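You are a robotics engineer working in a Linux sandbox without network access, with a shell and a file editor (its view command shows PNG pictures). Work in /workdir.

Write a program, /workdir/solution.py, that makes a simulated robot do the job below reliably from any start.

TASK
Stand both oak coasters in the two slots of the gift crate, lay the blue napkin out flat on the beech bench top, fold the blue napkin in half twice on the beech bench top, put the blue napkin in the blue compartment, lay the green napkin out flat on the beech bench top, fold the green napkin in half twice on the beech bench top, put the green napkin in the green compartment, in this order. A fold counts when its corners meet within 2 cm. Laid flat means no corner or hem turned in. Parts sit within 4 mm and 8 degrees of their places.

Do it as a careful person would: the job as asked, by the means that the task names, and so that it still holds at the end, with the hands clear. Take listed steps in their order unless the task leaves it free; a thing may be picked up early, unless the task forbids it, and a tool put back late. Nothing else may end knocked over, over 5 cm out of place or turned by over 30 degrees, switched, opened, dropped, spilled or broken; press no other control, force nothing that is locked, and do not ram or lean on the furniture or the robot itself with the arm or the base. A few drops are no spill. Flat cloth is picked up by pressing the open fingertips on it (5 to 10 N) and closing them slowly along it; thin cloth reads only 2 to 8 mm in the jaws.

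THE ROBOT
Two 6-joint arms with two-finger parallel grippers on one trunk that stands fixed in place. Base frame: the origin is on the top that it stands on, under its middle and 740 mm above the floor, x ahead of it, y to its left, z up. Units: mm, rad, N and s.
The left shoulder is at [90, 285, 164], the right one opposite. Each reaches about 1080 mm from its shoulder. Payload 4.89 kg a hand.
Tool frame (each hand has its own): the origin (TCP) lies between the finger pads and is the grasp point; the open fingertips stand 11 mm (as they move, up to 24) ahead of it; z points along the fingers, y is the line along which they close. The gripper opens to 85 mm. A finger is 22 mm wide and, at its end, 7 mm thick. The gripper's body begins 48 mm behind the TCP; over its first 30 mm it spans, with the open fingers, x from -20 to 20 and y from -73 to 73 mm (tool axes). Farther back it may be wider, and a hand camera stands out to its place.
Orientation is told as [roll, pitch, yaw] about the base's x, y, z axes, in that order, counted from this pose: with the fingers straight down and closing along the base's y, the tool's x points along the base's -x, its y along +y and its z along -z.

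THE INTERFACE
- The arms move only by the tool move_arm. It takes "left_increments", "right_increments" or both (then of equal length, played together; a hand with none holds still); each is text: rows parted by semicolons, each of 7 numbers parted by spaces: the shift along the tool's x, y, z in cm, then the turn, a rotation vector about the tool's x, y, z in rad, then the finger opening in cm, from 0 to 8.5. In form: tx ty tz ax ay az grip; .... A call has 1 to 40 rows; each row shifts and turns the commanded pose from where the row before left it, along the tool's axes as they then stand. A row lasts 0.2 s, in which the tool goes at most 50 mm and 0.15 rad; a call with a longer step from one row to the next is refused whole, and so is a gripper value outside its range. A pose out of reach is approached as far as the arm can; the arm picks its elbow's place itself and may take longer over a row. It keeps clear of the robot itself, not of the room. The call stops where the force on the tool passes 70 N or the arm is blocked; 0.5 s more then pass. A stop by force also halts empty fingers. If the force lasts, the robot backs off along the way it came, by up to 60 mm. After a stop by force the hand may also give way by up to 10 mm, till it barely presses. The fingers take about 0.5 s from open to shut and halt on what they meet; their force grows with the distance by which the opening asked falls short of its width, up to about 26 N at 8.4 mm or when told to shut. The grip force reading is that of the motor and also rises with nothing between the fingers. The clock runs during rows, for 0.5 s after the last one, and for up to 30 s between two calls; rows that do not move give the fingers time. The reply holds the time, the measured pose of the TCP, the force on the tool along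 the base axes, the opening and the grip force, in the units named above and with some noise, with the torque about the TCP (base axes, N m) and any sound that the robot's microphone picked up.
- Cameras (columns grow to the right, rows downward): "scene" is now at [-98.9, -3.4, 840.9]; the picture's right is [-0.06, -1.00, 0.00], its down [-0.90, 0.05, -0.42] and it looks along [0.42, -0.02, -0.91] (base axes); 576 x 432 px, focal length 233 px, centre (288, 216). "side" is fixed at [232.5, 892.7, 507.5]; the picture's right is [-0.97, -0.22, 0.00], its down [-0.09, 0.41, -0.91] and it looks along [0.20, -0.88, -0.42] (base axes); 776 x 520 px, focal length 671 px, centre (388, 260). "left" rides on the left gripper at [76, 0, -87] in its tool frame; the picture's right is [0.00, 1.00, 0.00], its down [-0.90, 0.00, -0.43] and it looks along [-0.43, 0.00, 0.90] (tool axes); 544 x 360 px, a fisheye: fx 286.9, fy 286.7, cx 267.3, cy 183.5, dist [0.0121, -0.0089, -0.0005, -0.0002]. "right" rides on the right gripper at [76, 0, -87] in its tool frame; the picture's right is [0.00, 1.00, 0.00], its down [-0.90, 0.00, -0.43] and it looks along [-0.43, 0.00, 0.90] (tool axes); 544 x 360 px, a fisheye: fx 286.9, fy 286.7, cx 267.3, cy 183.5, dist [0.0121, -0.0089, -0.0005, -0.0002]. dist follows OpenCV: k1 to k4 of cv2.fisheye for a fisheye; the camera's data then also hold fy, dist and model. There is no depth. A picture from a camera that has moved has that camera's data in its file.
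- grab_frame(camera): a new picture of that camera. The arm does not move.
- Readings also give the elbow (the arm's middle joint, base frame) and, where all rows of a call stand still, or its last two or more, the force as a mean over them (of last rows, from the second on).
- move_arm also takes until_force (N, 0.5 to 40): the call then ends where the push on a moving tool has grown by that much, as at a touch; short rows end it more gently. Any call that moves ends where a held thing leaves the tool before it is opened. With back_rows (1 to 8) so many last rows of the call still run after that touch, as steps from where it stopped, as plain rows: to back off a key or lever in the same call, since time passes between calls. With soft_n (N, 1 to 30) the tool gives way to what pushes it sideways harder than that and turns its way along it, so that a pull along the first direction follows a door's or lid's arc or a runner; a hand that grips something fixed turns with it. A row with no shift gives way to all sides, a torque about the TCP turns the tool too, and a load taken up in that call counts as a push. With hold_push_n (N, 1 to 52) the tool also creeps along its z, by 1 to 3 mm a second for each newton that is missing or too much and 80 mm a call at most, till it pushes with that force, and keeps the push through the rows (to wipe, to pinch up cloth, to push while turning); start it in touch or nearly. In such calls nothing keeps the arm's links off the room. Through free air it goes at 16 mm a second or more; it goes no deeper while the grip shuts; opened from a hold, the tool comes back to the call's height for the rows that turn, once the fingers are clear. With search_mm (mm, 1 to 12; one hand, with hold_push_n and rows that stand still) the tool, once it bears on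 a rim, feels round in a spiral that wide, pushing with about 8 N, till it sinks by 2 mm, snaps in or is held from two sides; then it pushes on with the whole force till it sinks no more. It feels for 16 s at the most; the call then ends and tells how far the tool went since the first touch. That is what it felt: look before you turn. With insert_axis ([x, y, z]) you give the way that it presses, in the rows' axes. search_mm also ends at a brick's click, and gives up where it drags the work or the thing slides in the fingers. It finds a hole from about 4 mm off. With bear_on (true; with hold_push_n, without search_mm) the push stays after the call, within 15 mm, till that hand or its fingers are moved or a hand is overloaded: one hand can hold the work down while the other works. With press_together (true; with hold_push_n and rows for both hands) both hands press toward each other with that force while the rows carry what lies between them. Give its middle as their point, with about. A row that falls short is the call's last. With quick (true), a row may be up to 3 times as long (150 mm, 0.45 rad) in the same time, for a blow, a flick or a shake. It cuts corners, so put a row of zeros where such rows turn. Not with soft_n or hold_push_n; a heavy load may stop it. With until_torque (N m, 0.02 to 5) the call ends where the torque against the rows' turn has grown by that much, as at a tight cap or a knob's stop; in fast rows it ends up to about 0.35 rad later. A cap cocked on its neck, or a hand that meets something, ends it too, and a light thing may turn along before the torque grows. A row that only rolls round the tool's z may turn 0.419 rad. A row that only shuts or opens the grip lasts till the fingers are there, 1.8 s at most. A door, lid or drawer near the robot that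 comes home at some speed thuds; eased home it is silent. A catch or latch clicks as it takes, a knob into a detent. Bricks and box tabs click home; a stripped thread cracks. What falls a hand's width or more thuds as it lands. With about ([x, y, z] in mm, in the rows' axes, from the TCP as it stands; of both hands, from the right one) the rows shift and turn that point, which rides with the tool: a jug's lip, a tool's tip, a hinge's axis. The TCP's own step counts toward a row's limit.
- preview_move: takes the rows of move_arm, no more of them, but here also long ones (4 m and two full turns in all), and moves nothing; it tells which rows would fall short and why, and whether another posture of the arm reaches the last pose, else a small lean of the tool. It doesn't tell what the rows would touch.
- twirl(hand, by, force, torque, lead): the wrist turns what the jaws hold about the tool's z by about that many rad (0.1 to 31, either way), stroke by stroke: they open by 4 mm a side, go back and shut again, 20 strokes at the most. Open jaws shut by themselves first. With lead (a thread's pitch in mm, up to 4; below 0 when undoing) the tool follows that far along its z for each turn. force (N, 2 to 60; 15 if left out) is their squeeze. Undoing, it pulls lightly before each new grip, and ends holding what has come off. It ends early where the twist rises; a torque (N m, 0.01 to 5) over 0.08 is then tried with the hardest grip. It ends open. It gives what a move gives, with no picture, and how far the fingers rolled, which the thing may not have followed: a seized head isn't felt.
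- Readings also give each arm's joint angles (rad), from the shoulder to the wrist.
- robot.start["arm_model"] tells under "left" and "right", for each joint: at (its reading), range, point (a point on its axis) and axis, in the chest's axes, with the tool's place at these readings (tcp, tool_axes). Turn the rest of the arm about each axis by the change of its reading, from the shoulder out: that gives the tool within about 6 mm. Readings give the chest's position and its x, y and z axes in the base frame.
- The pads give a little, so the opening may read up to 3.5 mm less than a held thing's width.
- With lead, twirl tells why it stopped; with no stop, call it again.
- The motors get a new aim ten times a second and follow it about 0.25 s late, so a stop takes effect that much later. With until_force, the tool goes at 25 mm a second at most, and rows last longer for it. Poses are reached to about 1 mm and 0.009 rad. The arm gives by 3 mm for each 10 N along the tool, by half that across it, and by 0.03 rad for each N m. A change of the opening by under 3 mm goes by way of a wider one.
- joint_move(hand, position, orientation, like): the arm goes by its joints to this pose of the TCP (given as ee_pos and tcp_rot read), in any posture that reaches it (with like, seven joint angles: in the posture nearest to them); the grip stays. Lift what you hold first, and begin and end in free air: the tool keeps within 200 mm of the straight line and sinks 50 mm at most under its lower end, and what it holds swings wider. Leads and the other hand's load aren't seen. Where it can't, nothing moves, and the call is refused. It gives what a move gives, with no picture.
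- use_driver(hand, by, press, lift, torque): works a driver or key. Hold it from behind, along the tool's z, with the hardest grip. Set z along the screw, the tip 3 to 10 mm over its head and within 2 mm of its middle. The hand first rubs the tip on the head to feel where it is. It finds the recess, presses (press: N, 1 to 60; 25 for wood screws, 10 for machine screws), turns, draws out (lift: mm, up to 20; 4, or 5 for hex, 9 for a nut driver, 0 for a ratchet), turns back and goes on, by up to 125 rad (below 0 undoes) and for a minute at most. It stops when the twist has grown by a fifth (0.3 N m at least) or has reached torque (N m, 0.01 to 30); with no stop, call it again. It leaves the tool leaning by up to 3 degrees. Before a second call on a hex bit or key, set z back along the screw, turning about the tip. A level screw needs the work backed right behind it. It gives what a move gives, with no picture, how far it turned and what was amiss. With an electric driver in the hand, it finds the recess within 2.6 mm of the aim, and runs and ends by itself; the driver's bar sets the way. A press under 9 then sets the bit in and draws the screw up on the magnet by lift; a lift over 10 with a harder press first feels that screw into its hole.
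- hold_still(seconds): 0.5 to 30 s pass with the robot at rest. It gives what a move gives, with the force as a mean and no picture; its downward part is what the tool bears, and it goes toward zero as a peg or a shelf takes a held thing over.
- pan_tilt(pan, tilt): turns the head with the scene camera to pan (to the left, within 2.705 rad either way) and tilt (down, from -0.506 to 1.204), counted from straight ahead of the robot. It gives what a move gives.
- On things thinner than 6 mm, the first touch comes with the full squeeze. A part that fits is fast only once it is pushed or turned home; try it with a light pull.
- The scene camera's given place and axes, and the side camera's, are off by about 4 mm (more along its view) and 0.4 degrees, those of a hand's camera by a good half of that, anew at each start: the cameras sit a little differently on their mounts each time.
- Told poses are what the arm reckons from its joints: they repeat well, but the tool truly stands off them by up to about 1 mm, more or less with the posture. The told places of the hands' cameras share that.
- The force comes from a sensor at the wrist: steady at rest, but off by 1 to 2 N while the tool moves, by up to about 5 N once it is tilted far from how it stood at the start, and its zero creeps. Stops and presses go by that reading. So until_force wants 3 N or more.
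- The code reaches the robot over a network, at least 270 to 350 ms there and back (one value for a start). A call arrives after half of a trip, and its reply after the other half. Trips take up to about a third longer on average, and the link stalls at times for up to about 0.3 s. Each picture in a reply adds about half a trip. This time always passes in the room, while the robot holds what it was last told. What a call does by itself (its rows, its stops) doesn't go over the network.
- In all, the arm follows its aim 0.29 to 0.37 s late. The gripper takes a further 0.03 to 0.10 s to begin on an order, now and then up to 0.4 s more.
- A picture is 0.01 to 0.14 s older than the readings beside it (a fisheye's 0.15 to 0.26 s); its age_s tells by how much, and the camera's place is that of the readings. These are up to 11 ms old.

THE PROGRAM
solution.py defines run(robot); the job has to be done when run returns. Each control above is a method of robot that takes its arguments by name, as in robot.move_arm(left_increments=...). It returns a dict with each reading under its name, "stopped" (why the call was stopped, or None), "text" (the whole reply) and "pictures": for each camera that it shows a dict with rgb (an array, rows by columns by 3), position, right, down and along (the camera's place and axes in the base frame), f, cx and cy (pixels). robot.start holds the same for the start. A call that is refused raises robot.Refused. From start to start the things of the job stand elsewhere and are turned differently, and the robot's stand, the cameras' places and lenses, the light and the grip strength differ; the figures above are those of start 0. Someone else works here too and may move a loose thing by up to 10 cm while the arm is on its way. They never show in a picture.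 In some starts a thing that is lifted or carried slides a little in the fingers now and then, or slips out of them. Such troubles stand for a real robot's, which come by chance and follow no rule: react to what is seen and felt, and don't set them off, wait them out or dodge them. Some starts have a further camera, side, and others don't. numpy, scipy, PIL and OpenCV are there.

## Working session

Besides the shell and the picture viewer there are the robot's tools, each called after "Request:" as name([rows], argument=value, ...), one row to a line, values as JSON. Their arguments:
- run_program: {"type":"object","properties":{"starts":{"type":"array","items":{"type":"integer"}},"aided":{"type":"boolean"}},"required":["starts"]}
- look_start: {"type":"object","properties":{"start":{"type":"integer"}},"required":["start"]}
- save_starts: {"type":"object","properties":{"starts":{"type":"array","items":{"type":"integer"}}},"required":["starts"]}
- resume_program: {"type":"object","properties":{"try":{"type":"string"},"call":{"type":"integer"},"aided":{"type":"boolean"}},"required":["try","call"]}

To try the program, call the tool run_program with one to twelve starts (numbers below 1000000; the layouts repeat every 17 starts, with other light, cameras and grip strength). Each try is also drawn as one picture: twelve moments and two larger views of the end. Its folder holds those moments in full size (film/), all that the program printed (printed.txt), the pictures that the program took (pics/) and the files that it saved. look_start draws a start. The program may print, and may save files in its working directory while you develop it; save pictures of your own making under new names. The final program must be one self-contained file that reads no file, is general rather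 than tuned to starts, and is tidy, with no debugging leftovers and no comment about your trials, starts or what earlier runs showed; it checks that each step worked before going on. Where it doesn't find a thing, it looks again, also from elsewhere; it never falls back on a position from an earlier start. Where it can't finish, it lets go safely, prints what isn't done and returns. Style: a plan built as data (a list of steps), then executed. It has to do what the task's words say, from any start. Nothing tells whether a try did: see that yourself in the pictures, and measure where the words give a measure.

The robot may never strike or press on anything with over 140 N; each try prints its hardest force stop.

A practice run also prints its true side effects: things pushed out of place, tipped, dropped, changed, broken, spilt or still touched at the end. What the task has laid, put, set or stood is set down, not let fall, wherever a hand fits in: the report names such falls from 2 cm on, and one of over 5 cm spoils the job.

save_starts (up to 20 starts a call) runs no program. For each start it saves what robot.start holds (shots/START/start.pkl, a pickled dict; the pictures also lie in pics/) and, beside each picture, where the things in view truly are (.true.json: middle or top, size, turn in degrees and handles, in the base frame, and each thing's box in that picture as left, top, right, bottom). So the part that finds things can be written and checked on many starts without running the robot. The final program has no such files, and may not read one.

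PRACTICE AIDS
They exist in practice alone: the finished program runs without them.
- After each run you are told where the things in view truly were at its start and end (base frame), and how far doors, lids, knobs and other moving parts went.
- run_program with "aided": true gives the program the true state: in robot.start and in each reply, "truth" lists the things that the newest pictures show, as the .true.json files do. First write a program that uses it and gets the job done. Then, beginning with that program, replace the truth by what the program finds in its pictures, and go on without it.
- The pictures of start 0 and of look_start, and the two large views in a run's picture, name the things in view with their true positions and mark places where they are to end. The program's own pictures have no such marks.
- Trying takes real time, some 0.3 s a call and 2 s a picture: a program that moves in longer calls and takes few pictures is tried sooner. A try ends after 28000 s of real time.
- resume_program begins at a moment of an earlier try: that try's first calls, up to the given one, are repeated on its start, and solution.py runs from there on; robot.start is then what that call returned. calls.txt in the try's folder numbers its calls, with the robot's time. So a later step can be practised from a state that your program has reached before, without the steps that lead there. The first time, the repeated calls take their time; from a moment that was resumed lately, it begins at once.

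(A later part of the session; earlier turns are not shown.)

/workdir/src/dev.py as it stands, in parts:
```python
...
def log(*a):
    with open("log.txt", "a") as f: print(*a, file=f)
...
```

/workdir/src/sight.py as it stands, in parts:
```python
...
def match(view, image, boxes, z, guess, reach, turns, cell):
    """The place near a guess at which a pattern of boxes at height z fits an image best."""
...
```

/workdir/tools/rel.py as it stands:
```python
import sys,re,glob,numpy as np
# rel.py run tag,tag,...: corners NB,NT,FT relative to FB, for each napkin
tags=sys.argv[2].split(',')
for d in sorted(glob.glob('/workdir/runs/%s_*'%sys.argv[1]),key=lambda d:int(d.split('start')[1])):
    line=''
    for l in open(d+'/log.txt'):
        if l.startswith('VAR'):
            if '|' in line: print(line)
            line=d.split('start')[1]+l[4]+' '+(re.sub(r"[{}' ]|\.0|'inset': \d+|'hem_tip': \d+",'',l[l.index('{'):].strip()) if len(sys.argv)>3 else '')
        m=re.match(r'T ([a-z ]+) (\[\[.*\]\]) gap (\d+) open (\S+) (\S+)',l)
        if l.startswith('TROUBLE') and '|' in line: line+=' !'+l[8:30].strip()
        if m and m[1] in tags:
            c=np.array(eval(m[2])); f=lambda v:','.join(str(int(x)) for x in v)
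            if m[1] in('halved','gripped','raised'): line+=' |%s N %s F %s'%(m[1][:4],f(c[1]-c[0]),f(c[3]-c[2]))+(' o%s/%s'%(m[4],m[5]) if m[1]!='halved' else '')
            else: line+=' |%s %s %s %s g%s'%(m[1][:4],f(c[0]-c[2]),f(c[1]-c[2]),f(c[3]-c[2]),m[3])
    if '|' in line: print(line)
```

```bash
cd /workdir; cat tools/after.py; python3 tools/after.py '047_*' 'fold' 0,1 1.25 6 290 
```

```text
import sys,glob,json,os,re,numpy as np,cv2
from PIL import Image, ImageDraw
sys.path.insert(0,'/workdir/src')
from geo import *
# after.py 'runglob' 'ACT text regex' before|after res cols size [colour]: top views of the napkin before/after each such act
runs=sorted(sum([glob.glob('/workdir/runs/'+g) for g in sys.argv[1].split(',')],[])); pat=sys.argv[2]; when=sys.argv[3].split(','); res=float(sys.argv[4]); cols=int(sys.argv[5]); size=float(sys.argv[6]); colour=sys.argv[7] if len(sys.argv)>7 else ''
tiles=[]
for d in runs:
    acts=[(l[4:].split(' napkin t')[0],int(l.split()[-1])) for l in open(d+'/log.txt') if l.startswith('ACT')]+[('end',10**6)]
    fs=[(json.load(open(f[:-3]+'json')),f) for f in sorted(glob.glob(d+'/snaps/*_lookat_*.png'))]
    for (name,c0),(_,c1) in zip(acts,acts[1:]):
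        if not re.fullmatch(pat,name): continue
        for w in when:
            sel=[x for x in fs if (x[0]['call']<=c0 if w=='before' else c0<x[0]['call']<=c1)]
            if not sel: continue
            j,f=sel[-1] if w=='before' else [x for x in sel if x[0]['colour']==sel[0][0]['colour']][-1]
            if colour not in j['colour']: continue
            n=int(size/res); j['rgb']=np.array(Image.open(f).convert('RGB')); v=View(j)
            t=[t for t in j.get('truth') or [] if t['name']==j['colour']]
            c=np.array(t[0]['own_corners'],float) if t else None
            mid=np.array(t[0]['centre'][:2]) if t else np.array([230,0])
            m=(np.arange(n)-n/2)*res
            im=cv2.remap(v.rgb,v.pixels(grid(mid[0]-m,mid[1]-m),3.0).astype(np.float32),None,cv2.INTER_CUBIC).astype(np.float32)
            g=np.median(im[n//2-n//8:n//2+n//8,n//2-n//8:n//2+n//8].reshape(-1,3),0).max()
            im=np.clip(170+(im-g)*float(os.environ.get('GAIN',2.0))*150/g,0,255).astype(np.uint8)
            i=Image.fromarray(im); dr=ImageDraw.Draw(i)
            if t:
                for q in c:
                    u,w2=n/2+(mid[1]-q[1])/res,n/2+(mid[0]-q[0])/res
                    dr.ellipse([u-2,w2-2,u+2,w2+2],fill=(255,0,0) if q[2]<5 else (0,0,0))
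            dr.text((2,2),'%s #%s %s'%(d.split('_start')[-1],os.path.basename(f)[:3],'%.2f top%d'%(t[0]['lies_open'],t[0]['top_z']) if t else ''),fill=(0,0,0))
            tiles.append(i)
w=tiles[0].width
W=Image.new('RGB',(w*cols,w*((len(tiles)+cols-1)//cols)))
for k,i in enumerate(tiles): W.paste(i,((k%cols)*w,(k//cols)*w))
W.save('/workdir/view/a.png'); print(W.size)
(1392, 1856)
```

```bash
cd /workdir; python3 tools/after.py '047_start9*,047_start10[0-2]' 'fold' before,after 1.2 6 300 
```

```text
(1500, 1250)
```

View /workdir/view/a.png

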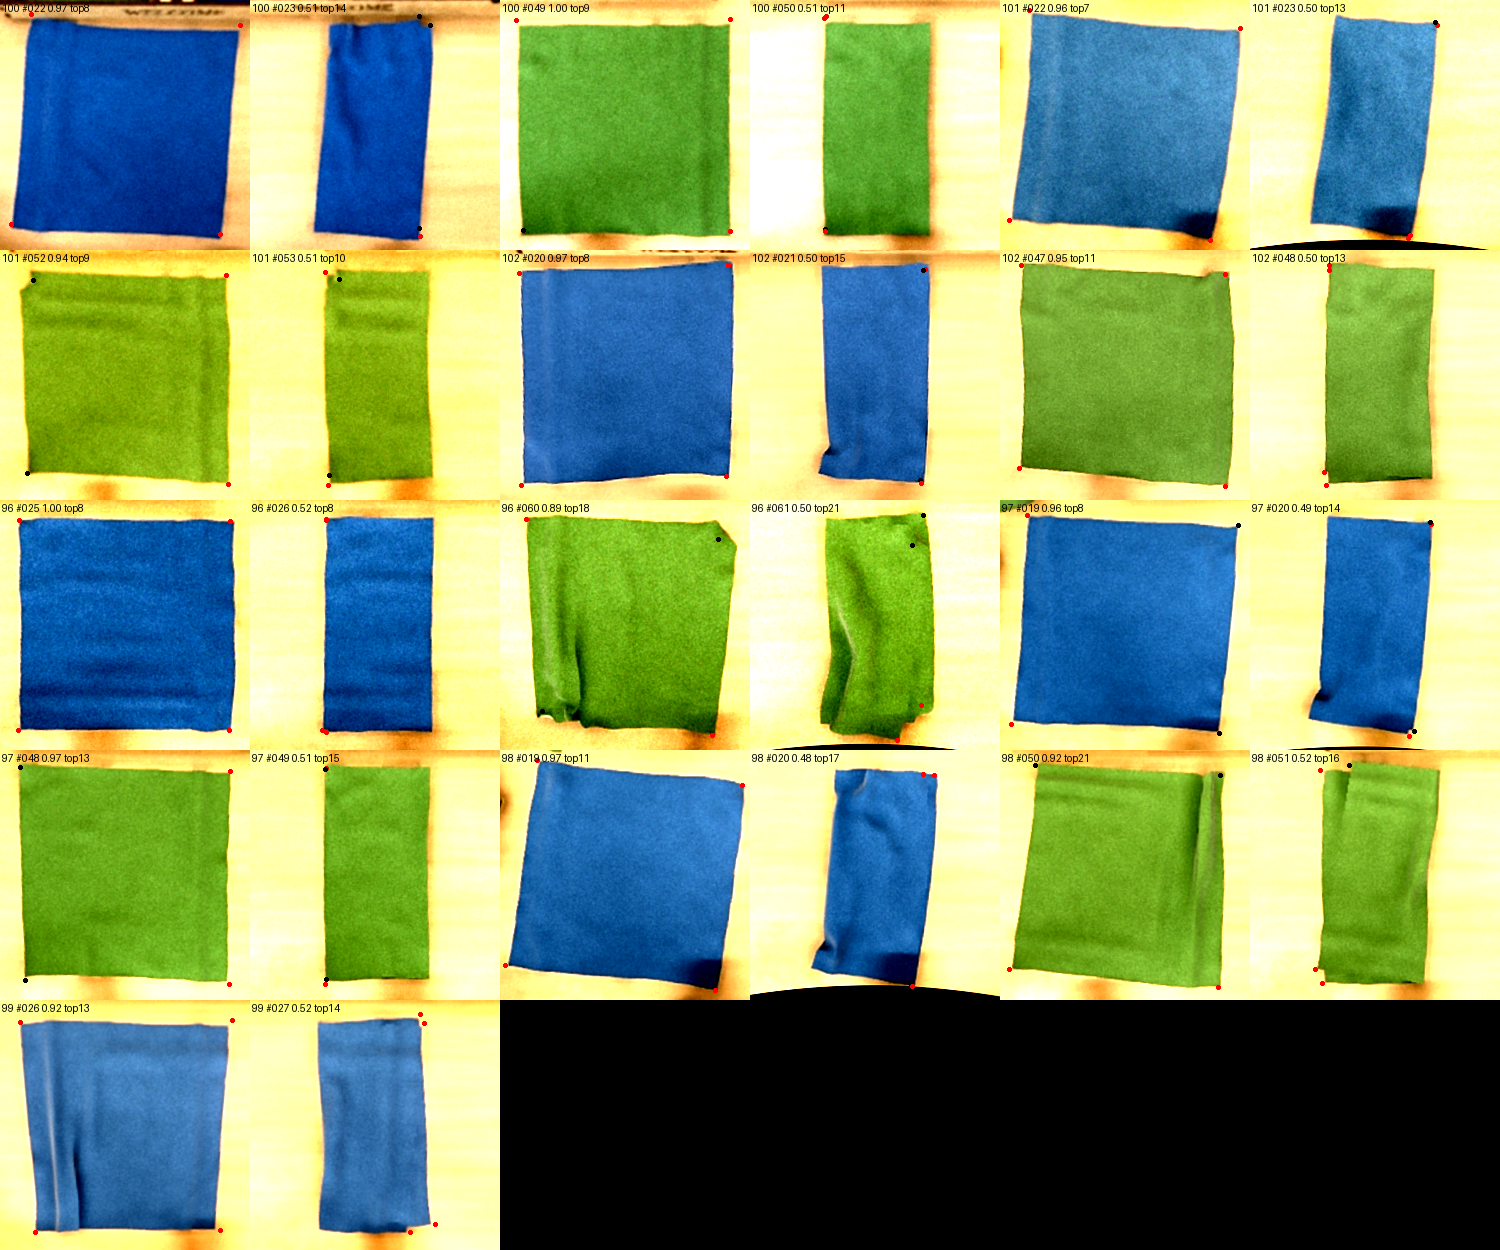

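```bash
cd /workdir; GAIN=2.5 python3 tools/after.py '047_start9[678],047_start10[0-7]' 'iron' before,after 0.95 8 175 
```

```text
(1472, 1104)
```

View /workdir/view/a.png

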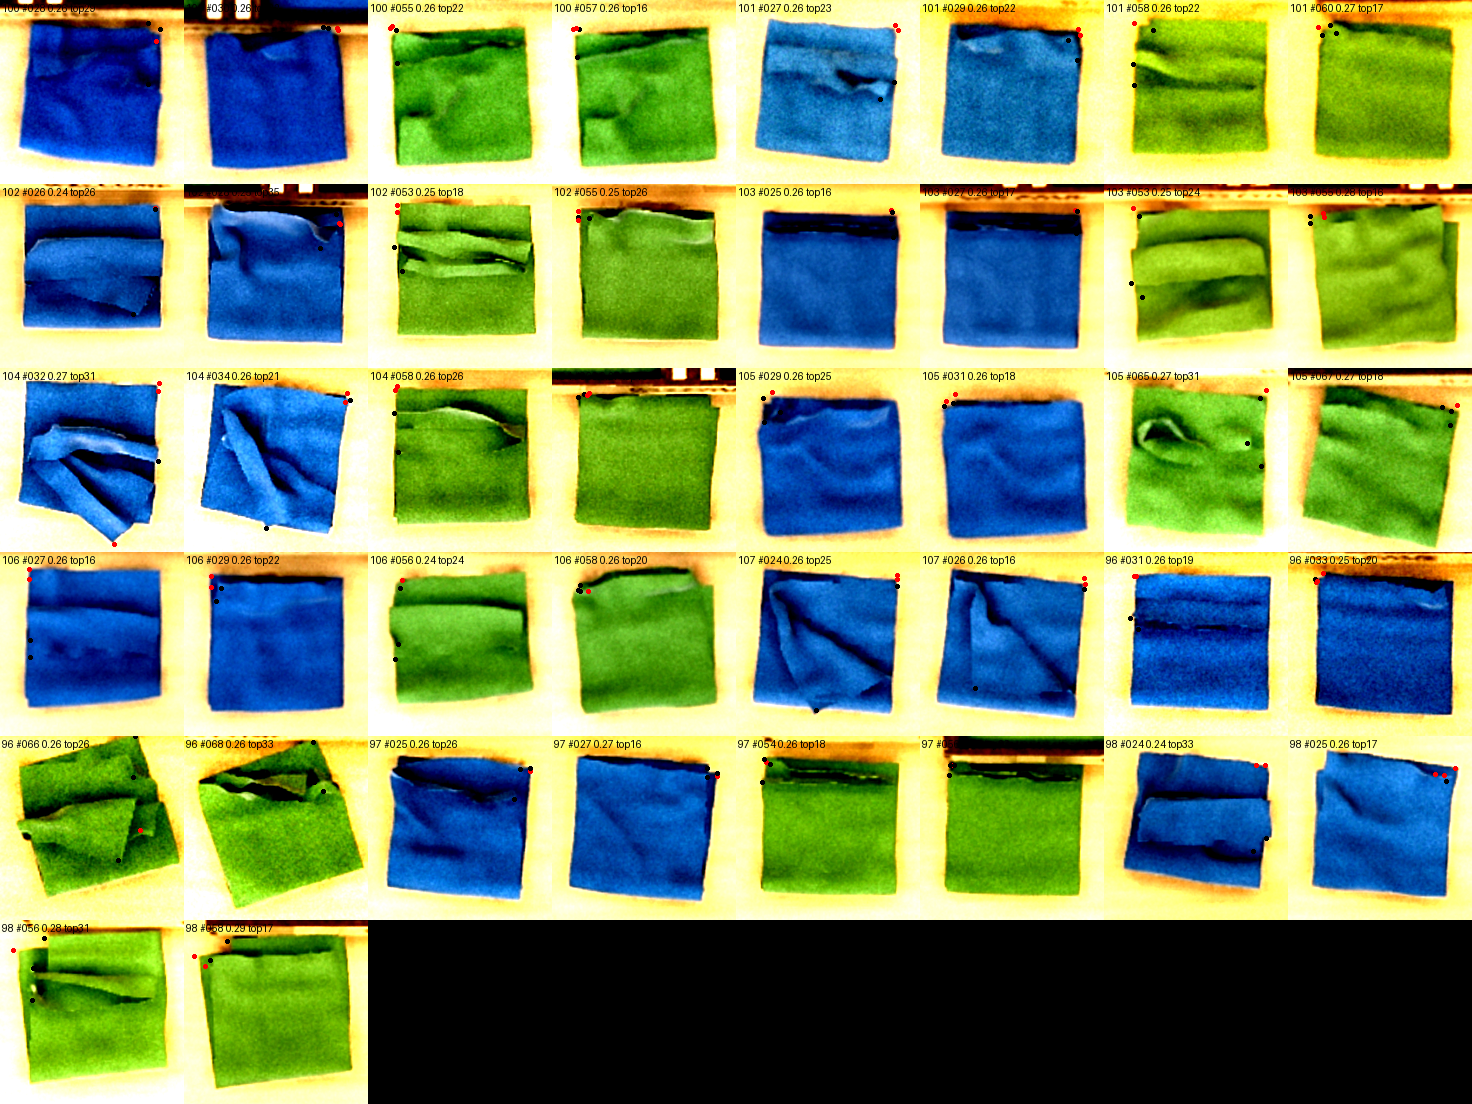

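```bash
cd /workdir; cat > tools/land.py <<'E'
import sys,re,glob,numpy as np
# land.py run: for each napkin, vision error of the open corners and how the far corner moved
f=lambda v:','.join('%d'%round(x) for x in v)
for d in sorted(glob.glob('/workdir/runs/%s_*'%sys.argv[1]),key=lambda d:int(d.split('start')[1])):
    naps=[]
    for l in open(d+'/log.txt'):
        if l.startswith('VAR'): naps.append(dict(name=d.split('start')[1]+l[4]))
        m=re.match(r'T ([a-z ]+) (\[\[.*\]\]) gap (\d+) open (\S+) (\S+)',l)
        if m: naps[-1][m[1]]=np.array(eval(m[2]),float); naps[-1]['o'+m[1]]=m[4]+'/'+m[5]
        if l.startswith('open hand'): naps[-1]['s']=1 if 'left' in l else -1
        if l.startswith('near'): naps[-1]['seen']=np.array([float(x) for x in re.findall(r'-?\d+\.\d*',l)]).reshape(4,2)
        if l.startswith('pinched') and 'T flat' not in l and 'flat' in naps[-1] and 'halved' not in naps[-1]: naps[-1]['o1']=re.findall(r' o(\S+)',l)
    for n in naps:
        if 'ironed' not in n: continue
        S=np.array([1,n['s']]); h=n['halved'][:,:2]; v=n['seen']
        line='%s s%+d o1 %s w %d %d len %d| seenN-trueN %s seenF-trueF %s | far moved'%(n['name'],n['s'],'/'.join(n['o1']),np.linalg.norm(v[0]-v[1]),np.linalg.norm(v[2]-v[3]),np.linalg.norm(v[0]-v[2]),f((v[0]-h[:2].mean(0))*S),f((v[2]-h[2:].mean(0))*S))
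        for t in('landed','turned','ironed'): line+=' '+f((n[t][2,:2]-h[2])*S)
        c=n['ironed'][:,:2]; line+=' | err %s | stow o %s'%(f((c[:2].mean(0)-c[2:].mean(0))*S),n.get('oregripped'))
        print(line)
E
python3 tools/land.py 047; python3 tools/rel.py 047 quartered,regripped,lifted,lowered,stowed | cut -c1-230
```

```text
96b s+1 o1 2.0/1.7 w 127 125 len 255| seenN-trueN 1,3 seenF-trueF 3,2 | far moved 1,1 1,1 11,6 | err 6,-2 | stow o 85.3/6.8
96g s-1 o1 2.0/1.7 w 126 121 len 239| seenN-trueN 13,25 seenF-trueF 21,8 | far moved 21,-4 21,-4 39,-7 | err -31,-2 | stow o 7.5/85.3
97b s-1 o1 1.5/2.0 w 121 124 len 251| seenN-trueN 0,1 seenF-trueF -2,1 | far moved -4,6 -5,6 -7,10 | err 2,-10 | stow o 84.5/6.8
97g s+1 o1 2.0/2.0 w 122 124 len 258| seenN-trueN 0,0 seenF-trueF 3,1 | far moved 5,2 5,2 23,0 | err -4,0 | stow o 10.8/83.2
98b s-1 o1 4.3/2.0 w 119 121 len 253| seenN-trueN 1,1 seenF-trueF 0,9 | far moved 2,2 2,3 -2,-6 | err 0,10 | stow o 84.7/2.9
98g s+1 o1 2.0/9.9 w 123 137 len 252| seenN-trueN -6,0 seenF-trueF -4,14 | far moved 0,6 0,8 3,10 | err -14,3 | stow o 4.3/84.4
100b s-1 o1 1.5/2.0 w 125 121 len 263| seenN-trueN -6,-2 seenF-trueF 3,9 | far moved 3,5 4,6 18,-5 | err -2,3 | stow o 84.3/8.0
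100g s+1 o1 1.5/1.5 w 124 125 len 254| seenN-trueN -1,0 seenF-trueF -3,0 | far moved -3,4 -3,5 -6,5 | err -14,-4 | stow o 8.0/82.8
101b s-1 o1 1.5/1.5 w 120 121 len 253| seenN-trueN 3,1 seenF-trueF 0,-1 | far moved 4,2 5,2 32,4 | err -17,-6 | stow o 84.4/2.3
101g s+1 o1 1.5/1.9 w 119 119 len 252| seenN-trueN -1,-3 seenF-trueF 6,6 | far moved 6,2 6,2 11,2 | err 0,2 | stow o 7.2/84.0
102b s-1 o1 1.9/1.9 w 121 128 len 261| seenN-trueN 0,1 seenF-trueF 6,3 | far moved 0,2 0,2 3,3 | err -8,-11 | stow o 85.3/4.3
102g s+1 o1 1.6/1.9 w 125 123 len 263| seenN-trueN -5,2 seenF-trueF 5,2 | far moved 0,5 0,5 3,7 | err -2,-5 | stow o 7.3/84.5
103b s-1 o1 2.1/2.1 w 123 121 len 251| seenN-trueN 1,2 seenF-trueF -2,1 | far moved 3,1 3,1 26,2 | err -14,0 | stow o 82.7/9.2
103g s+1 o1 3.6/4.8 w 114 123 len 255| seenN-trueN 2,-2 seenF-trueF 4,0 | far moved 4,0 4,0 2,-6 | err -4,12 | stow o 6.7/85.3
104b s-1 o1 3.1/2.1 w 117 123 len 259| seenN-trueN -2,2 seenF-trueF 1,-2 | far moved 4,-3 4,-3 1,3 | err -63,-36 | stow o 84.5/6.8
104g s+1 o1 4.4/1.6 w 121 121 len 255| seenN-trueN -2,0 seenF-trueF 0,-1 | far moved 4,2 4,3 23,0 | err -2,6 | stow o 7.3/84.5
105b s+1 o1 2.3/2.3 w 124 122 len 257| seenN-trueN -10,9 seenF-trueF 0,6 | far moved 1,1 2,2 3,3 | err -6,2 | stow o 85.2/4.0
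105g s-1 o1 2.0/2.0 w 127 123 len 256| seenN-trueN -3,9 seenF-trueF 4,2 | far moved 0,3 0,3 -5,14 | err -8,-8 | stow o 6.8/84.4
106b s+1 o1 2.0/2.0 w 123 123 len 260| seenN-trueN -2,2 seenF-trueF 5,0 | far moved -5,5 -7,7 -7,11 | err -12,-6 | stow o 84.4/4.8
106g s+1 o1 2.0/2.0 w 122 126 len 256| seenN-trueN 0,2 seenF-trueF 7,5 | far moved 4,-3 3,-3 -6,-4 | err 4,4 | stow o 8.4/84.8
107b s-1 o1 2.1/1.7 w 126 124 len 254| seenN-trueN -2,0 seenF-trueF -1,0 | far moved -4,2 -4,2 -4,4 | err -54,-52 | stow o 85.3/10.5
96b  |quar 7,-5,3 3,1,4 1,-1,1 g9 |regr 6,-5,3 3,1,4 1,-1,1 g8 |lift 18,3,6 17,2,5 10,4,5 g19 |lowe 0,-1,7 -1,2,6 -1,0,1 g7 |stow -1,-1,6 -1,2,6 -2,0,1 g6
96g  |quar -16,-19,15 -1,19,38 -7,-3,15 g47 |regr -15,-23,14 0,13,38 -5,-8,14 g46 |lift 27,-14,54 19,7,3 17,-4,36 g62 |lowe -58,-14,13 -2,2,4 -38,-6,14 g61 |stow -57,-16,12 -1,3,3 -36,-6,14 g60
97b  |quar 2,7,12 8,9,12 3,-1,4 g17 |regr 4,8,11 9,10,11 2,-1,5 g17 |lift 36,-8,33 33,-6,21 17,-8,14 g49 |lowe -23,1,14 -12,2,12 -9,-6,8 g27 |stow -23,2,13 -12,3,12 -8,-5,8 g26
97g  |quar -13,11,46 3,8,41 0,0,13 g49 |regr -12,10,45 1,8,39 0,0,10 g48 |lift 64,-2,38 41,21,34 23,8,17 g74 |lowe -23,-20,24 -42,39,-9 -18,20,-9 g70 |stow -30,5,0 -45,39,-11 -21,20,-11 g61
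98b  |quar 2,-5,13 7,-10,0 1,9,0 g20 |regr 0,-2,12 8,-8,0 0,8,0 g18 |lift 26,-28,31 18,-29,19 4,-9,20 g49 |lowe -26,-20,14 -15,-22,0 -19,-5,1 g36 |stow -24,-20,14 -13,-21,0 -19,-5,1 g34
98g  |quar -3,-13,13 -9,-9,2 -1,-33,13 g35 |regr -3,-12,12 -9,-8,3 -1,-32,14 g35 |lift 50,24,21 40,20,20 54,6,1 g59 |lowe -19,15,9 -22,11,0 -8,2,22 g28 |stow -22,18,9 -21,11,0 -4,2,16 g30
100b  |quar -59,3,6 1,-6,37 0,31,16 g68 |regr -52,9,9 0,-8,34 0,31,17 g60 |lift 31,-6,6 20,-8,11 13,21,5 g32 |lowe -1,-9,11 -7,-8,3 -3,9,11 g19 |stow -1,-9,11 -6,-8,3 -2,10,11 g20
100g  |quar -24,-1,13 -1,-3,4 -1,2,0 g27 |regr -21,-2,12 0,-4,5 -1,2,0 g24 |lift 22,5,35 13,5,12 5,7,5 g42 |lowe -22,-11,14 -1,-10,7 -2,1,0 g28 |stow -21,-9,15 -1,-10,9 -2,2,0 g27
101b  |quar -8,11,24 -24,3,14 4,3,1 g31 |regr -7,11,25 -24,4,17 4,2,1 g32 |lift 36,-10,39 23,-13,28 16,0,8 g54 |lowe -33,-4,8 -26,-7,11 -9,-3,1 g34 |stow -33,-5,8 -26,-8,9 -9,-3,-1 g34
101g  |quar 1,-7,16 -7,-2,14 -6,-15,8 g18 |regr 0,-8,16 -7,-3,14 -6,-16,8 g19 |lift 20,-2,17 16,-4,18 3,-15,16 g26 |lowe -16,-7,14 -22,-4,11 -18,-18,5 g26 |stow -15,-8,15 -20,-4,12 -16,-18,6 g25
102b  |quar -44,1,4 -20,-6,22 0,0,0 g44 |regr -43,2,7 -14,-6,30 0,-1,1 g44 |lift 24,-5,-16 17,-8,-20 12,0,6 g29 |lowe 20,-3,14 23,-8,0 -6,-1,0 g30 |stow 19,-4,14 23,-8,0 -6,-2,0 g30
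102g  |quar 11,-5,15 4,0,5 9,0,1 g19 |regr 9,-6,15 4,-1,5 9,0,1 g18 |lift 22,3,12 18,4,12 7,5,5 g25 |lowe -6,-5,14 -6,-2,7 -3,2,1 g16 |stow -6,-5,13 -5,-2,7 -3,2,1 g15
103b  |quar -21,-2,15 -7,0,12 -1,-1,6 g26 |regr -28,-2,15 -8,0,12 -2,-1,7 g32 |lift 32,-15,48 21,-13,21 14,0,3 g60 |lowe -48,-4,15 -23,-5,12 -5,3,10 g50 |stow -47,-4,15 -24,-4,13 -6,4,10 g49
103g  |quar -8,14,8 0,13,8 -2,-1,1 g18 |regr -6,12,8 0,12,10 -2,-1,1 g16 |lift 31,1,9 30,-5,-1 16,-3,8 g32 |lowe -1,1,9 8,-2,12 -4,-1,1 g16 |stow -4,1,8 8,-2,12 -4,0,1 g16
104b  |quar -122,78,3 3,-4,10 8,-1,0 g152 |regr -105,40,40 3,-4,10 8,1,1 g126 |lift 27,22,158 34,-9,5 25,-1,-1 g162 |lowe -113,38,50 -3,4,11 3,5,4 g129 |stow -149,32,16 -3,4,11 3,5,2 g155
104g  |quar 1,6,8 -1,8,7 1,-3,0 g13 |regr 1,6,9 0,8,8 1,-3,0 g14 |lift 17,9,10 16,11,10 3,1,5 g22 |lowe -3,1,7 -3,4,6 -2,-2,0 g9 |stow -3,1,8 -4,4,8 -2,-2,0 g10
105b  |quar -4,3,14 -1,-4,10 6,-8,-1 g21 |regr -2,4,14 1,-2,10 8,-5,0 g19 |lift 26,21,35 25,7,25 -4,17,19 g48 |lowe -24,15,10 -19,7,9 -17,12,-3 g30 |stow -24,15,10 -19,7,9 -16,12,-3 g30
105g  |quar -20,5,5 -3,15,8 -6,6,12 g21 |regr -20,3,5 -3,15,8 -6,6,12 g21 |lift 27,-15,34 36,-6,24 31,-1,10 g46 |lowe -27,-5,3 -18,8,7 -11,8,15 g28 |stow -26,-4,4 -17,8,8 -11,9,15 g27
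106b  |quar 3,-7,13 -15,-5,8 10,0,1 g26 |regr 2,-7,13 -15,-4,7 11,0,1 g27 |lift 38,12,38 19,15,26 14,24,20 g55 |lowe -30,5,10 -18,8,-2 -14,19,-5 g32 |stow -32,7,8 -19,8,-2 -15,19,-5 g34
106g  |quar 8,16,5 13,13,0 0,7,3 g19 |regr 8,15,4 13,12,0 0,7,2 g18 |lift 31,19,19 28,16,6 24,11,21 g41 |lowe -13,8,5 0,3,1 -14,5,4 g16 |stow -18,8,5 -3,4,1 -17,5,4 g20
107b  |quar -109,100,10 -9,0,4 -4,0,0 g148 |regr -86,99,31 -9,-1,4 -4,-1,0 g135 |lift 12,80,141 13,-9,18 9,-2,8 g163 |lowe -103,93,32 -15,0,3 -5,0,1 g142 |stow -124,94,23 -14,0,3 -5,0,1 g157
```

```bash
cd /workdir; python3 tools/rel.py 042 quartered,regripped,stowed v | cut -c1-200; grep -n "def stow" -A22 src_old/napkin_042.py | cut -c1-170; cat tools/crop.py; ls runs/047_start97/snaps | sed -n 20,40p
```

```text
84b inset:26 |quar -5,8,12 15,13,0 0,22,-3 g24 |regr -2,7,7 14,13,3 1,22,-2 g22 |stow 48,10,15 46,15,-1 6,26,-1 g51
84g inset:26,flap:19,sweep:85,open3:80 |quar -38,-7,13 0,4,26 -3,4,5 g42 |regr -29,0,26 7,0,6 -4,4,0 g41 |stow 3,11,27 30,14,0 21,-1,0 g38
85b hem_tip:40,open2:32,flap:8 |quar -2,-6,15 11,-1,0 -1,3,1 g20 |regr -5,-15,21 10,-6,7 -4,2,1 g26 |stow 48,2,10 25,-2,1 -1,1,1 g50
85g hem_tip:40,open2:40,flap:5,hover:0,open3:80 |quar 8,-8,10 6,-6,7 2,0,0 g15 |regr 5,-17,4 8,-8,3 2,-1,0 g18 |stow 37,2,1 41,-4,0 31,-11,0 g41
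86b inset:26,flap:19,sweep:85,across:0 |quar 11,-17,8 14,4,0 13,-1,0 g23 |regr 2,-11,7 7,4,0 13,-5,5 g17 |stow 3,31,16 -1,14,0 14,5,-1 g35
86g inset:26,open3:44,across:0,spot:[12,12] |quar -2,0,28 -1,-1,13 -46,-32,6 g59 |regr -13,-6,34 -15,1,20 -46,-38,-2 g60 |stow 148,35,29 153,9,6 10,-40,33 g157
88b inset:26,open3:40,spot:[12,12] |quar 0,-5,14 0,-1,9 0,1,1 g15 |regr -33,-15,34 -1,-1,12 0,2,1 g50 |stow 145,-58,-18 46,-30,15 0,3,-8 g158
90b inset:26,flap:19,sweep:85,open3:80 |quar -10,-5,5 -10,-21,9 -21,5,0 g30 |regr -5,-9,1 8,-26,0 -22,2,3 g41 |stow 13,11,0 13,-13,0 6,5,0 g24
90g inset:26 |quar -44,-72,7 43,44,3 48,60,1 g161 |regr -32,-67,7 17,41,4 27,56,2 g137 |stow -69,-56,14 20,55,10 21,63,0 g150
91b hem_tip:40,open2:40,flap:5,hover:0,open3:80 |quar -17,18,16 -1,26,26 -7,35,0 g37 |regr -12,5,17 14,5,8 -5,32,0 g34 |stow 39,33,21 55,34,0 23,46,0 g65
92b inset:26,open3:44,across:0,spot:[12,12] |quar -23,27,12 3,25,0 -13,32,0 g37 |regr -22,11,8 2,21,1 -13,30,0 g33 |stow 162,-87,-12 97,4,8 21,29,9 g184
92g inset:26,flap:19,sweep:85,across:0 |quar -14,-4,19 6,-1,11 6,0,5 g25 |regr -17,1,14 5,6,6 5,2,0 g26 |stow -11,61,21 3,50,1 -7,31,1 g65
93b hem_tip:40,open2:32,flap:8,open3:44,across:0,spot:[12,12] |quar 16,12,31 11,9,28 15,37,-6 g45 |regr -17,27,20 -9,17,29 13,34,1 g39 |stow 171,-29,11 172,-67,0 6,44,-17 g200
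93g hem_tip:40,open2:40,flap:5,hover:0,across:0 |quar 0,-13,31 1,-6,1 -1,2,0 g34 |regr 0,-5,19 -1,-7,1 -2,1,0 g20 |stow 15,44,9 8,40,-1 0,5,-1 g47
94b inset:26,flap:19,sweep:85,spot:[8,22] |quar -26,-3,25 -20,-6,6 1,-2,2 g36 |regr -17,-14,19 -20,-10,2 0,-3,7 g29 |stow 134,-70,-12 126,-78,-26 5,4,2 g152
94g inset:26,open3:40,spot:[12,12] |quar -36,0,26 -32,10,21 -22,-3,21 g44 |regr -38,-9,26 -34,17,13 -29,-8,14 g47 |stow 133,22,37 119,46,14 1,1,25 g140
95b hem_tip:40,open2:40,flap:5,hover:0,spot:[8,22] |quar -4,51,12 21,53,13 32,61,1 g69 |regr 12,46,30 15,48,10 32,60,3 g68 |stow -5,60,19 43,53,6 16,66,-6 g69
95g hem_tip:40,open2:32,flap:8,open3:40,spot:[12,12] |quar 5,-7,10 8,-8,3 0,-3,3 g13 |regr -9,-9,14 6,-7,3 -1,-2,2 g19 |stow 159,-41,12 -11,-68,14 7,-5,0 g172
540:    def stow(self):
541-        """Pinches a pleat across the folded napkin and sets it into its compartment."""
542-        hand, home, opening = self.side, self.bench.compartment(self.colour), VAR["open3"]
543-        corners = facing(self.take_in_hand().quad(), heading(0))
544-        packet = Place(corners.mean(0), bearing(corners[:2].sum(0) - corners[2:].sum(0)))
545-        yaw = -OUTWARD[hand] * np.pi / 2 * VAR["across"]
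546-        self.arms.route({OTHER[hand]: parked(OTHER[hand])})
547-        self.pinch({hand: Grip(packet.at(VAR["spot"]), heading(0), packet.yaw + yaw)}, opening=opening, press=VAR["press3"], level=6.0, clear=20.0)
548-        tell(self.arms, "regripped", [hand])  #dev
549-        self.moves.carry(hand, Grip(home.at(VAR["spot"]), heading(0), home.yaw + yaw), FLOOR_TOP + 6, min(opening + 4, OPEN))
550-
551-    def is_stowed(self):
552-        """Whether it lies in its compartment, still as small as a napkin that is folded twice."""
553-        self.bench.look_at_crate()
554-        self.outline, contents = None, self.bench.contents(self.colour)
555-        if contents: say(self.arms, "contents area %.0f box %s at %s" % (contents.area, side_lengths(contents.box()).round(), self.bench.compartment(self.colour).loca
556-        return contents is not None and contents.area > 6000 and side_lengths(contents.box()).max() < 175
import sys,glob,os
from PIL import Image, ImageDraw
# crop.py cols scale x0,y0,x1,y1 run_start:pattern ...
cols,sc=int(sys.argv[1]),float(sys.argv[2]); box=[int(a) for a in sys.argv[3].split(',')]
ims=[]
for a in sys.argv[4:]:
    r,p=a.split(':'); n,s=r.split('_')
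    for f in sorted(glob.glob('/workdir/runs/%s_start%s/snaps/*%s*.png'%(n,s,p))):
        i=Image.open(f).convert('RGB').crop(box); i=i.resize((int(i.width*sc),int(i.height*sc)),Image.LANCZOS)
        ImageDraw.Draw(i).text((3,3),f.split('/')[3].split('start')[1]+' '+os.path.basename(f)[:-4],fill=(255,0,255)); ims.append(i)
w,h=ims[0].size
W=Image.new('RGB',(w*cols,h*((len(ims)+cols-1)//cols)))
for k,i in enumerate(ims): W.paste(i,((k%cols)*w,(k//cols)*h))
W.save('/workdir/view/a.png')
010_scan_left.png
011_scan_left.json
011_scan_left.png
012_scan_left.json
012_scan_left.png
013_scan_left.json
013_scan_left.png
014_lookat_left.json
014_lookat_left.png
015_lookat_left.json
015_lookat_left.png
016_lookat_left.json
016_lookat_left.png
017_lookat_left.json
017_lookat_left.png
018_lookat_left.json
018_lookat_left.png
019_lookat_left.json
019_lookat_left.png
020_lookat_left.json
020_lookat_left.png
```

```bash
cd /workdir; python3 tools/crop.py 4 1.5 150,110,390,330 047_96:regripped 047_97:regripped 047_98:regripped 047_101:regripped 047_103:regripped 047_106:regripped 047_104:regripped 047_102:regripped
```

```text
(no output)
```

View /workdir/view/a.png

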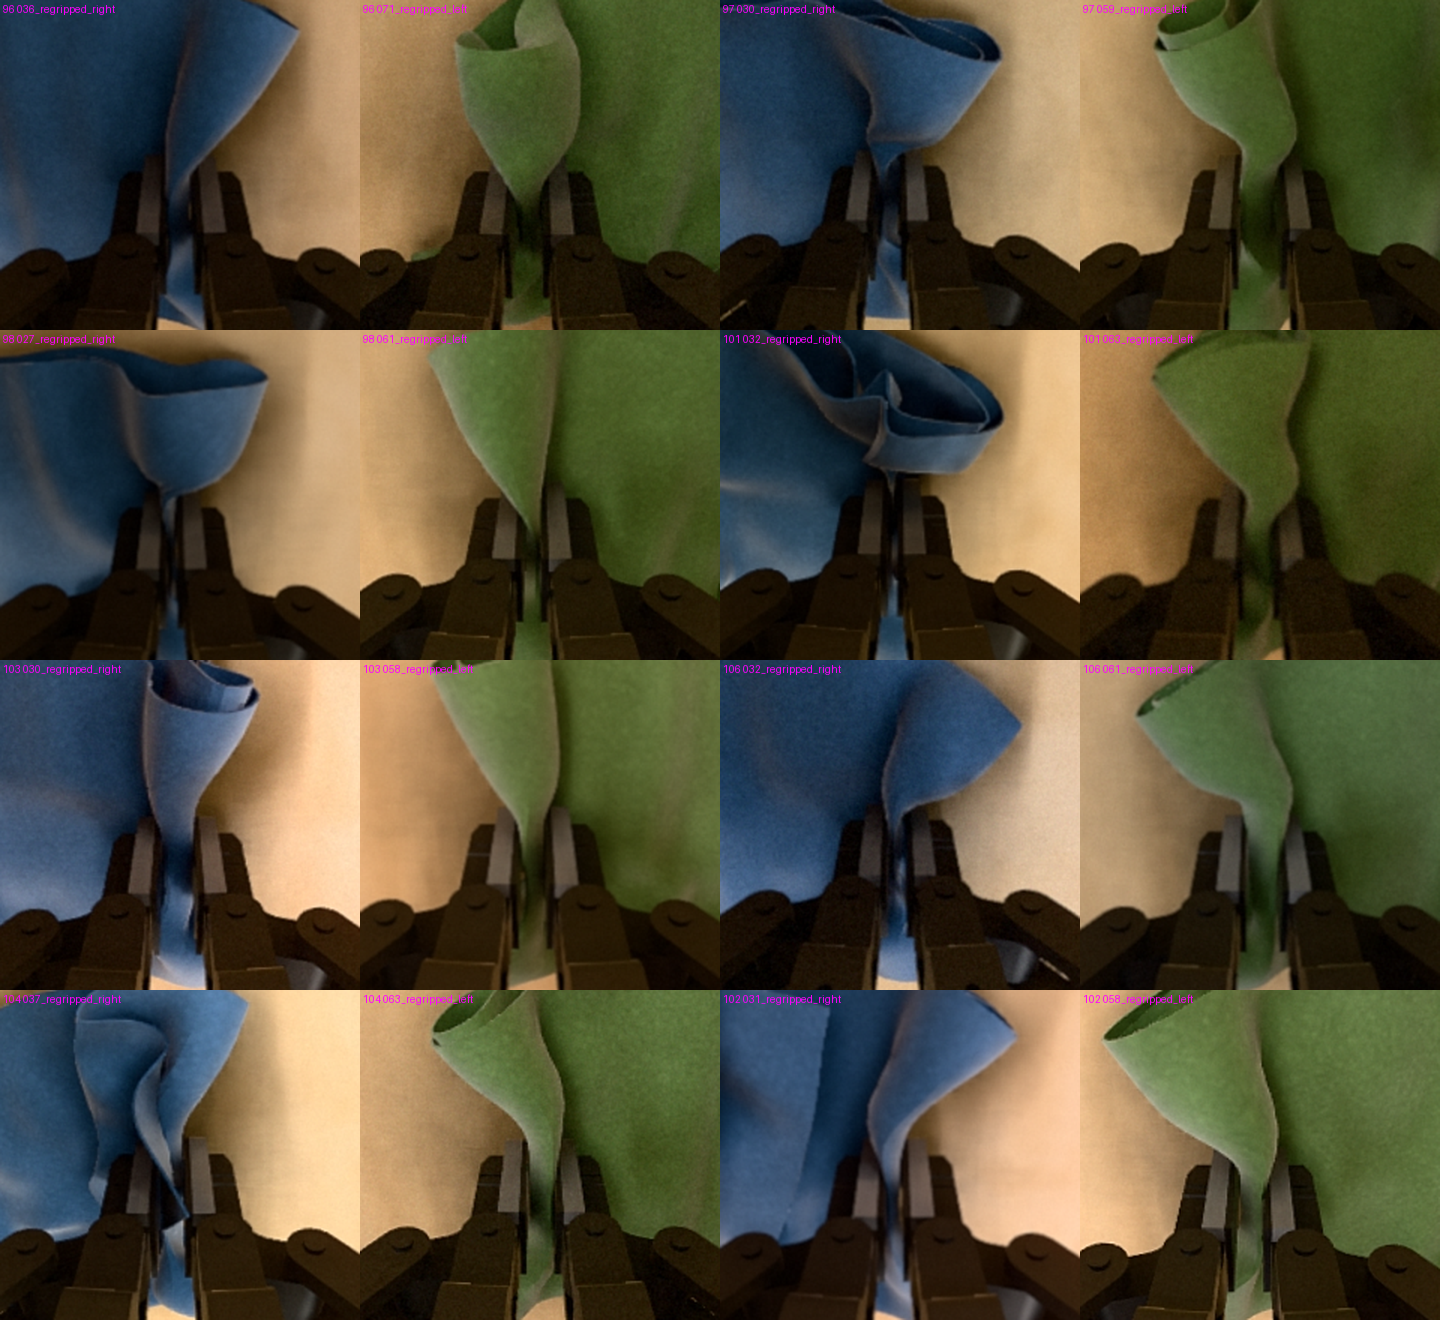

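```bash
cd /workdir; for d in runs/04[3-6]_*; do grep -E "^(VAR|\{|feel|T regr|T stowed)" $d/log.txt | cut -c1-220; done; cat exp/var.json | cut -c1-600; grep -E "^pinched" runs/047_start{96,97,98,101,103,106}/log.txt | grep -v "L.*R" | grep -E "\[2[2-9][0-9], " | cut -c1-110
```

```text
feel right [-1.5  0.3 11.1] [0.01, -0.19, -0.01] tips [272.   12.    0.4] want [270.4  12.    0.8]
T regripped [[383,64,18],[384,68,13],[385,67,4],[384,69,5]] gap 14 open 85.0 2.5
T stowed [[532,-175,11],[549,-181,14],[548,-180,11],[549,-179,13]] gap 18 open 85.0 82.8
VAR {'bite': 21, 'drop': 1.4}
feel right [0.2 0.5 8.2] [0.1, -0.12, 0.03] tips [267.3  12.2   0.4] want [266.   11.9   0.8]
T regripped [[383,64,18],[384,68,13],[385,66,5],[384,69,6]] gap 13 open 85.0 4.7
T stowed [[519,-166,12],[538,-173,13],[537,-179,10],[541,-176,13]] gap 24 open 85.0 85.3
VAR {'bite': 30, 'drop': 2.6}
feel right [-0.8 -2.4  9.4] [-0.03, 0.18, 0.05] tips [271.9  11.8   0.6] want [270.5  11.9   1.5]
T regripped [[383,64,18],[384,68,10],[385,67,4],[384,69,5]] gap 14 open 85.0 8.6
T stowed [[523,-181,13],[541,-187,14],[537,-181,11],[539,-181,13]] gap 19 open 85.0 85.3
VAR {'bite': 43, 'drop': 2.2}
feel right [-0.8 -2.1  9. ] [-0.04, 0.13, 0.05] tips [277.4  12.3   0.5] want [277.1  11.9   1.2]
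T regripped [[384,67,14],[384,70,6],[384,70,5],[384,72,6]] gap 9 open 85.0 9.4
T stowed [[526,-176,11],[541,-180,10],[530,-175,9],[529,-171,9]] gap 16 open 85.0 82.8
{"from":"042","colour":"blue","runs":{"44":{"bite":21,"drop":1.4},"45":{"bite":30,"drop":2.6},"46":{"bite":43,"drop":2.2}}}
runs/047_start96/log.txt:pinched t 402.5 R [284, 13, 25] o6.8 f[-3, 1, 8] TRUE [([[372,74,1],[378,69,4],[375,7
runs/047_start97/log.txt:pinched t 302.6 R [254, -15, 26] o6.8 f[-2, 1, 6] TRUE [([[341,-77,12],[335,-79,12],[
runs/047_start98/log.txt:pinched t 307.8 R [254, -12, 26] o2.9 f[-1, -1, 8] TRUE [([[343,-68,1],[335,-62,13],[
runs/047_start101/log.txt:pinched t 331.6 R [288, -30, 26] o2.3 f[-2, 0, 7] TRUE [([[344,-93,18],[361,-86,26],
runs/047_start103/log.txt:pinched t 307.8 R [289, -15, 25] o9.2 f[-2, 0, 8] TRUE [([[377,-76,13],[357,-78,16],
runs/047_start106/log.txt:pinched t 349.8 R [278, 16, 26] o4.8 f[-2, 1, 8] TRUE [([[364,65,15],[347,68,9],[373
```

```bash
cd /workdir; cat > tools/slid.py <<'E'
import sys,re,glob,numpy as np
f=lambda v:','.join('%d'%round(x) for x in v)
for d in sorted(glob.glob('/workdir/runs/%s_*'%sys.argv[1]),key=lambda d:int(d.split('start')[1])):
    naps=[]
    for l in open(d+'/log.txt'):
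        if l.startswith('VAR'): naps.append(dict(name=d.split('start')[1]+l[4]))
        m=re.match(r'T ([a-z ]+) (\[\[.*\]\]) gap (\d+) open (\S+) (\S+)',l)
        if m: naps[-1][m[1]]=np.array(eval(m[2]),float); naps[-1]['o'+m[1]]=min(float(m[4]),float(m[5]))
        if l.startswith('pinched'): naps[-1]['pin']=[float(x) for x in re.search(r'\[(.*?)\]',l)[1].split(',')]; naps[-1]['f']=re.search(r' f(\[.*?\])',l)[1]
        if l.startswith('seen') and 'stowed' not in naps[-1] and 'regripped' not in naps[-1]: naps[-1]['q']=np.array(eval(re.search(r'quad (\[\[.*?\]\])',l)[1]))
    for n in naps:
        if 'stowed' not in n: continue
        q=n['q']; near=np.sort(q[:,0])[:2]
        rel=lambda c:(c-c[2])[[0,1,3],0]
        print(n['name'],'o',n['oregripped'],'f',n['f'],'near edge',near,'FB',f(n['quartered'][2]),'FB-near',round(n['quartered'][2,0]-near.mean()),'slid',f((n['regripped']-n['quartered'])[2,:2]),'change NB,NT,FT',f(rel(n['stowed'])-rel(n['quartered'])),'lift FB z',round(n['lifted'][2,2]),'min',round(n['lifted'][:,2].min()))
E
python3 tools/slid.py 047
```

```text
96b o 6.8 f [-3, 1, 8] near edge [240 250] FB 368,76,1 FB-near 123 slid 4,-2 change NB,NT,FT -8,-4,-3 lift FB z 38 min 38
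96g o 7.5 f [-3, -1, 9] near edge [248 305] FB 385,-63,5 FB-near 108 slid 0,0 change NB,NT,FT -41,0,-29 lift FB z 28 min 28
97b o 6.8 f [-2, 1, 6] near edge [209 220] FB 328,-88,1 FB-near 114 slid 4,1 change NB,NT,FT -25,-20,-11 lift FB z 16 min 16
97g o 10.8 f [-4, 0, 8] near edge [264 294] FB 384,69,1 FB-near 105 slid 1,1 change NB,NT,FT -17,-48,-21 lift FB z 17 min 17
98b o 2.9 f [-1, -1, 8] near edge [209 218] FB 324,-71,1 FB-near 110 slid 11,11 change NB,NT,FT -26,-20,-20 lift FB z 21 min 21
98g o 4.3 f [-2, 0, 8] near edge [262 262] FB 385,90,1 FB-near 123 slid 0,0 change NB,NT,FT -19,-12,-3 lift FB z 38 min 38
100b o 8.0 f [-2, -1, 8] near edge [270 296] FB 386,-79,1 FB-near 103 slid 0,-1 change NB,NT,FT 58,-7,-2 lift FB z 46 min 46
100g o 8.0 f [-2, 0, 8] near edge [226 234] FB 355,76,1 FB-near 125 slid 11,-5 change NB,NT,FT 3,0,-1 lift FB z 19 min 19
101b o 2.3 f [-2, 0, 7] near edge [248 251] FB 370,-94,1 FB-near 120 slid -2,-3 change NB,NT,FT -25,-2,-13 lift FB z 19 min 19
101g o 7.2 f [-2, -2, 9] near edge [248 253] FB 373,74,1 FB-near 122 slid 4,1 change NB,NT,FT -16,-13,-10 lift FB z 36 min 36
102b o 4.3 f [-1, 1, 8] near edge [269 287] FB 386,-75,1 FB-near 108 slid 0,0 change NB,NT,FT 63,43,-6 lift FB z 51 min 31
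102g o 7.3 f [-2, 0, 8] near edge [243 244] FB 358,75,1 FB-near 114 slid 5,0 change NB,NT,FT -17,-9,-12 lift FB z 36 min 36
103b o 9.2 f [-2, 0, 8] near edge [248 250] FB 374,-77,1 FB-near 125 slid 11,1 change NB,NT,FT -26,-17,-5 lift FB z 26 min 26
103g o 6.7 f [-4, 1, 8] near edge [246 257] FB 371,70,1 FB-near 120 slid 6,1 change NB,NT,FT 4,8,-2 lift FB z 38 min 37
104b o 6.8 f [-2, 1, 8] near edge [214 241] FB 341,-81,1 FB-near 114 slid 21,17 change NB,NT,FT -27,-6,-5 lift FB z 16 min 15
104g o 7.3 f [-2, 0, 7] near edge [255 261] FB 383,73,1 FB-near 125 slid 0,1 change NB,NT,FT -4,-3,-3 lift FB z 34 min 34
105b o 4.0 f [-2, -1, 8] near edge [215 218] FB 341,82,3 FB-near 124 slid -9,7 change NB,NT,FT -20,-18,-22 lift FB z 35 min 35
105g o 6.8 f [-2, 0, 8] near edge [231 259] FB 363,-90,1 FB-near 118 slid 6,2 change NB,NT,FT -6,-14,-5 lift FB z 22 min 22
106b o 4.8 f [-2, 1, 8] near edge [237 239] FB 356,76,2 FB-near 118 slid 6,-4 change NB,NT,FT -35,-4,-25 lift FB z 22 min 22
106g o 8.4 f [-3, 0, 8] near edge [236 238] FB 350,65,1 FB-near 113 slid 7,0 change NB,NT,FT -26,-16,-17 lift FB z 21 min 21
107b o 10.5 f [-2, 0, 8] near edge [222 230] FB 350,-79,1 FB-near 124 slid 5,-2 change NB,NT,FT -15,-5,-1 lift FB z 20 min 20
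```

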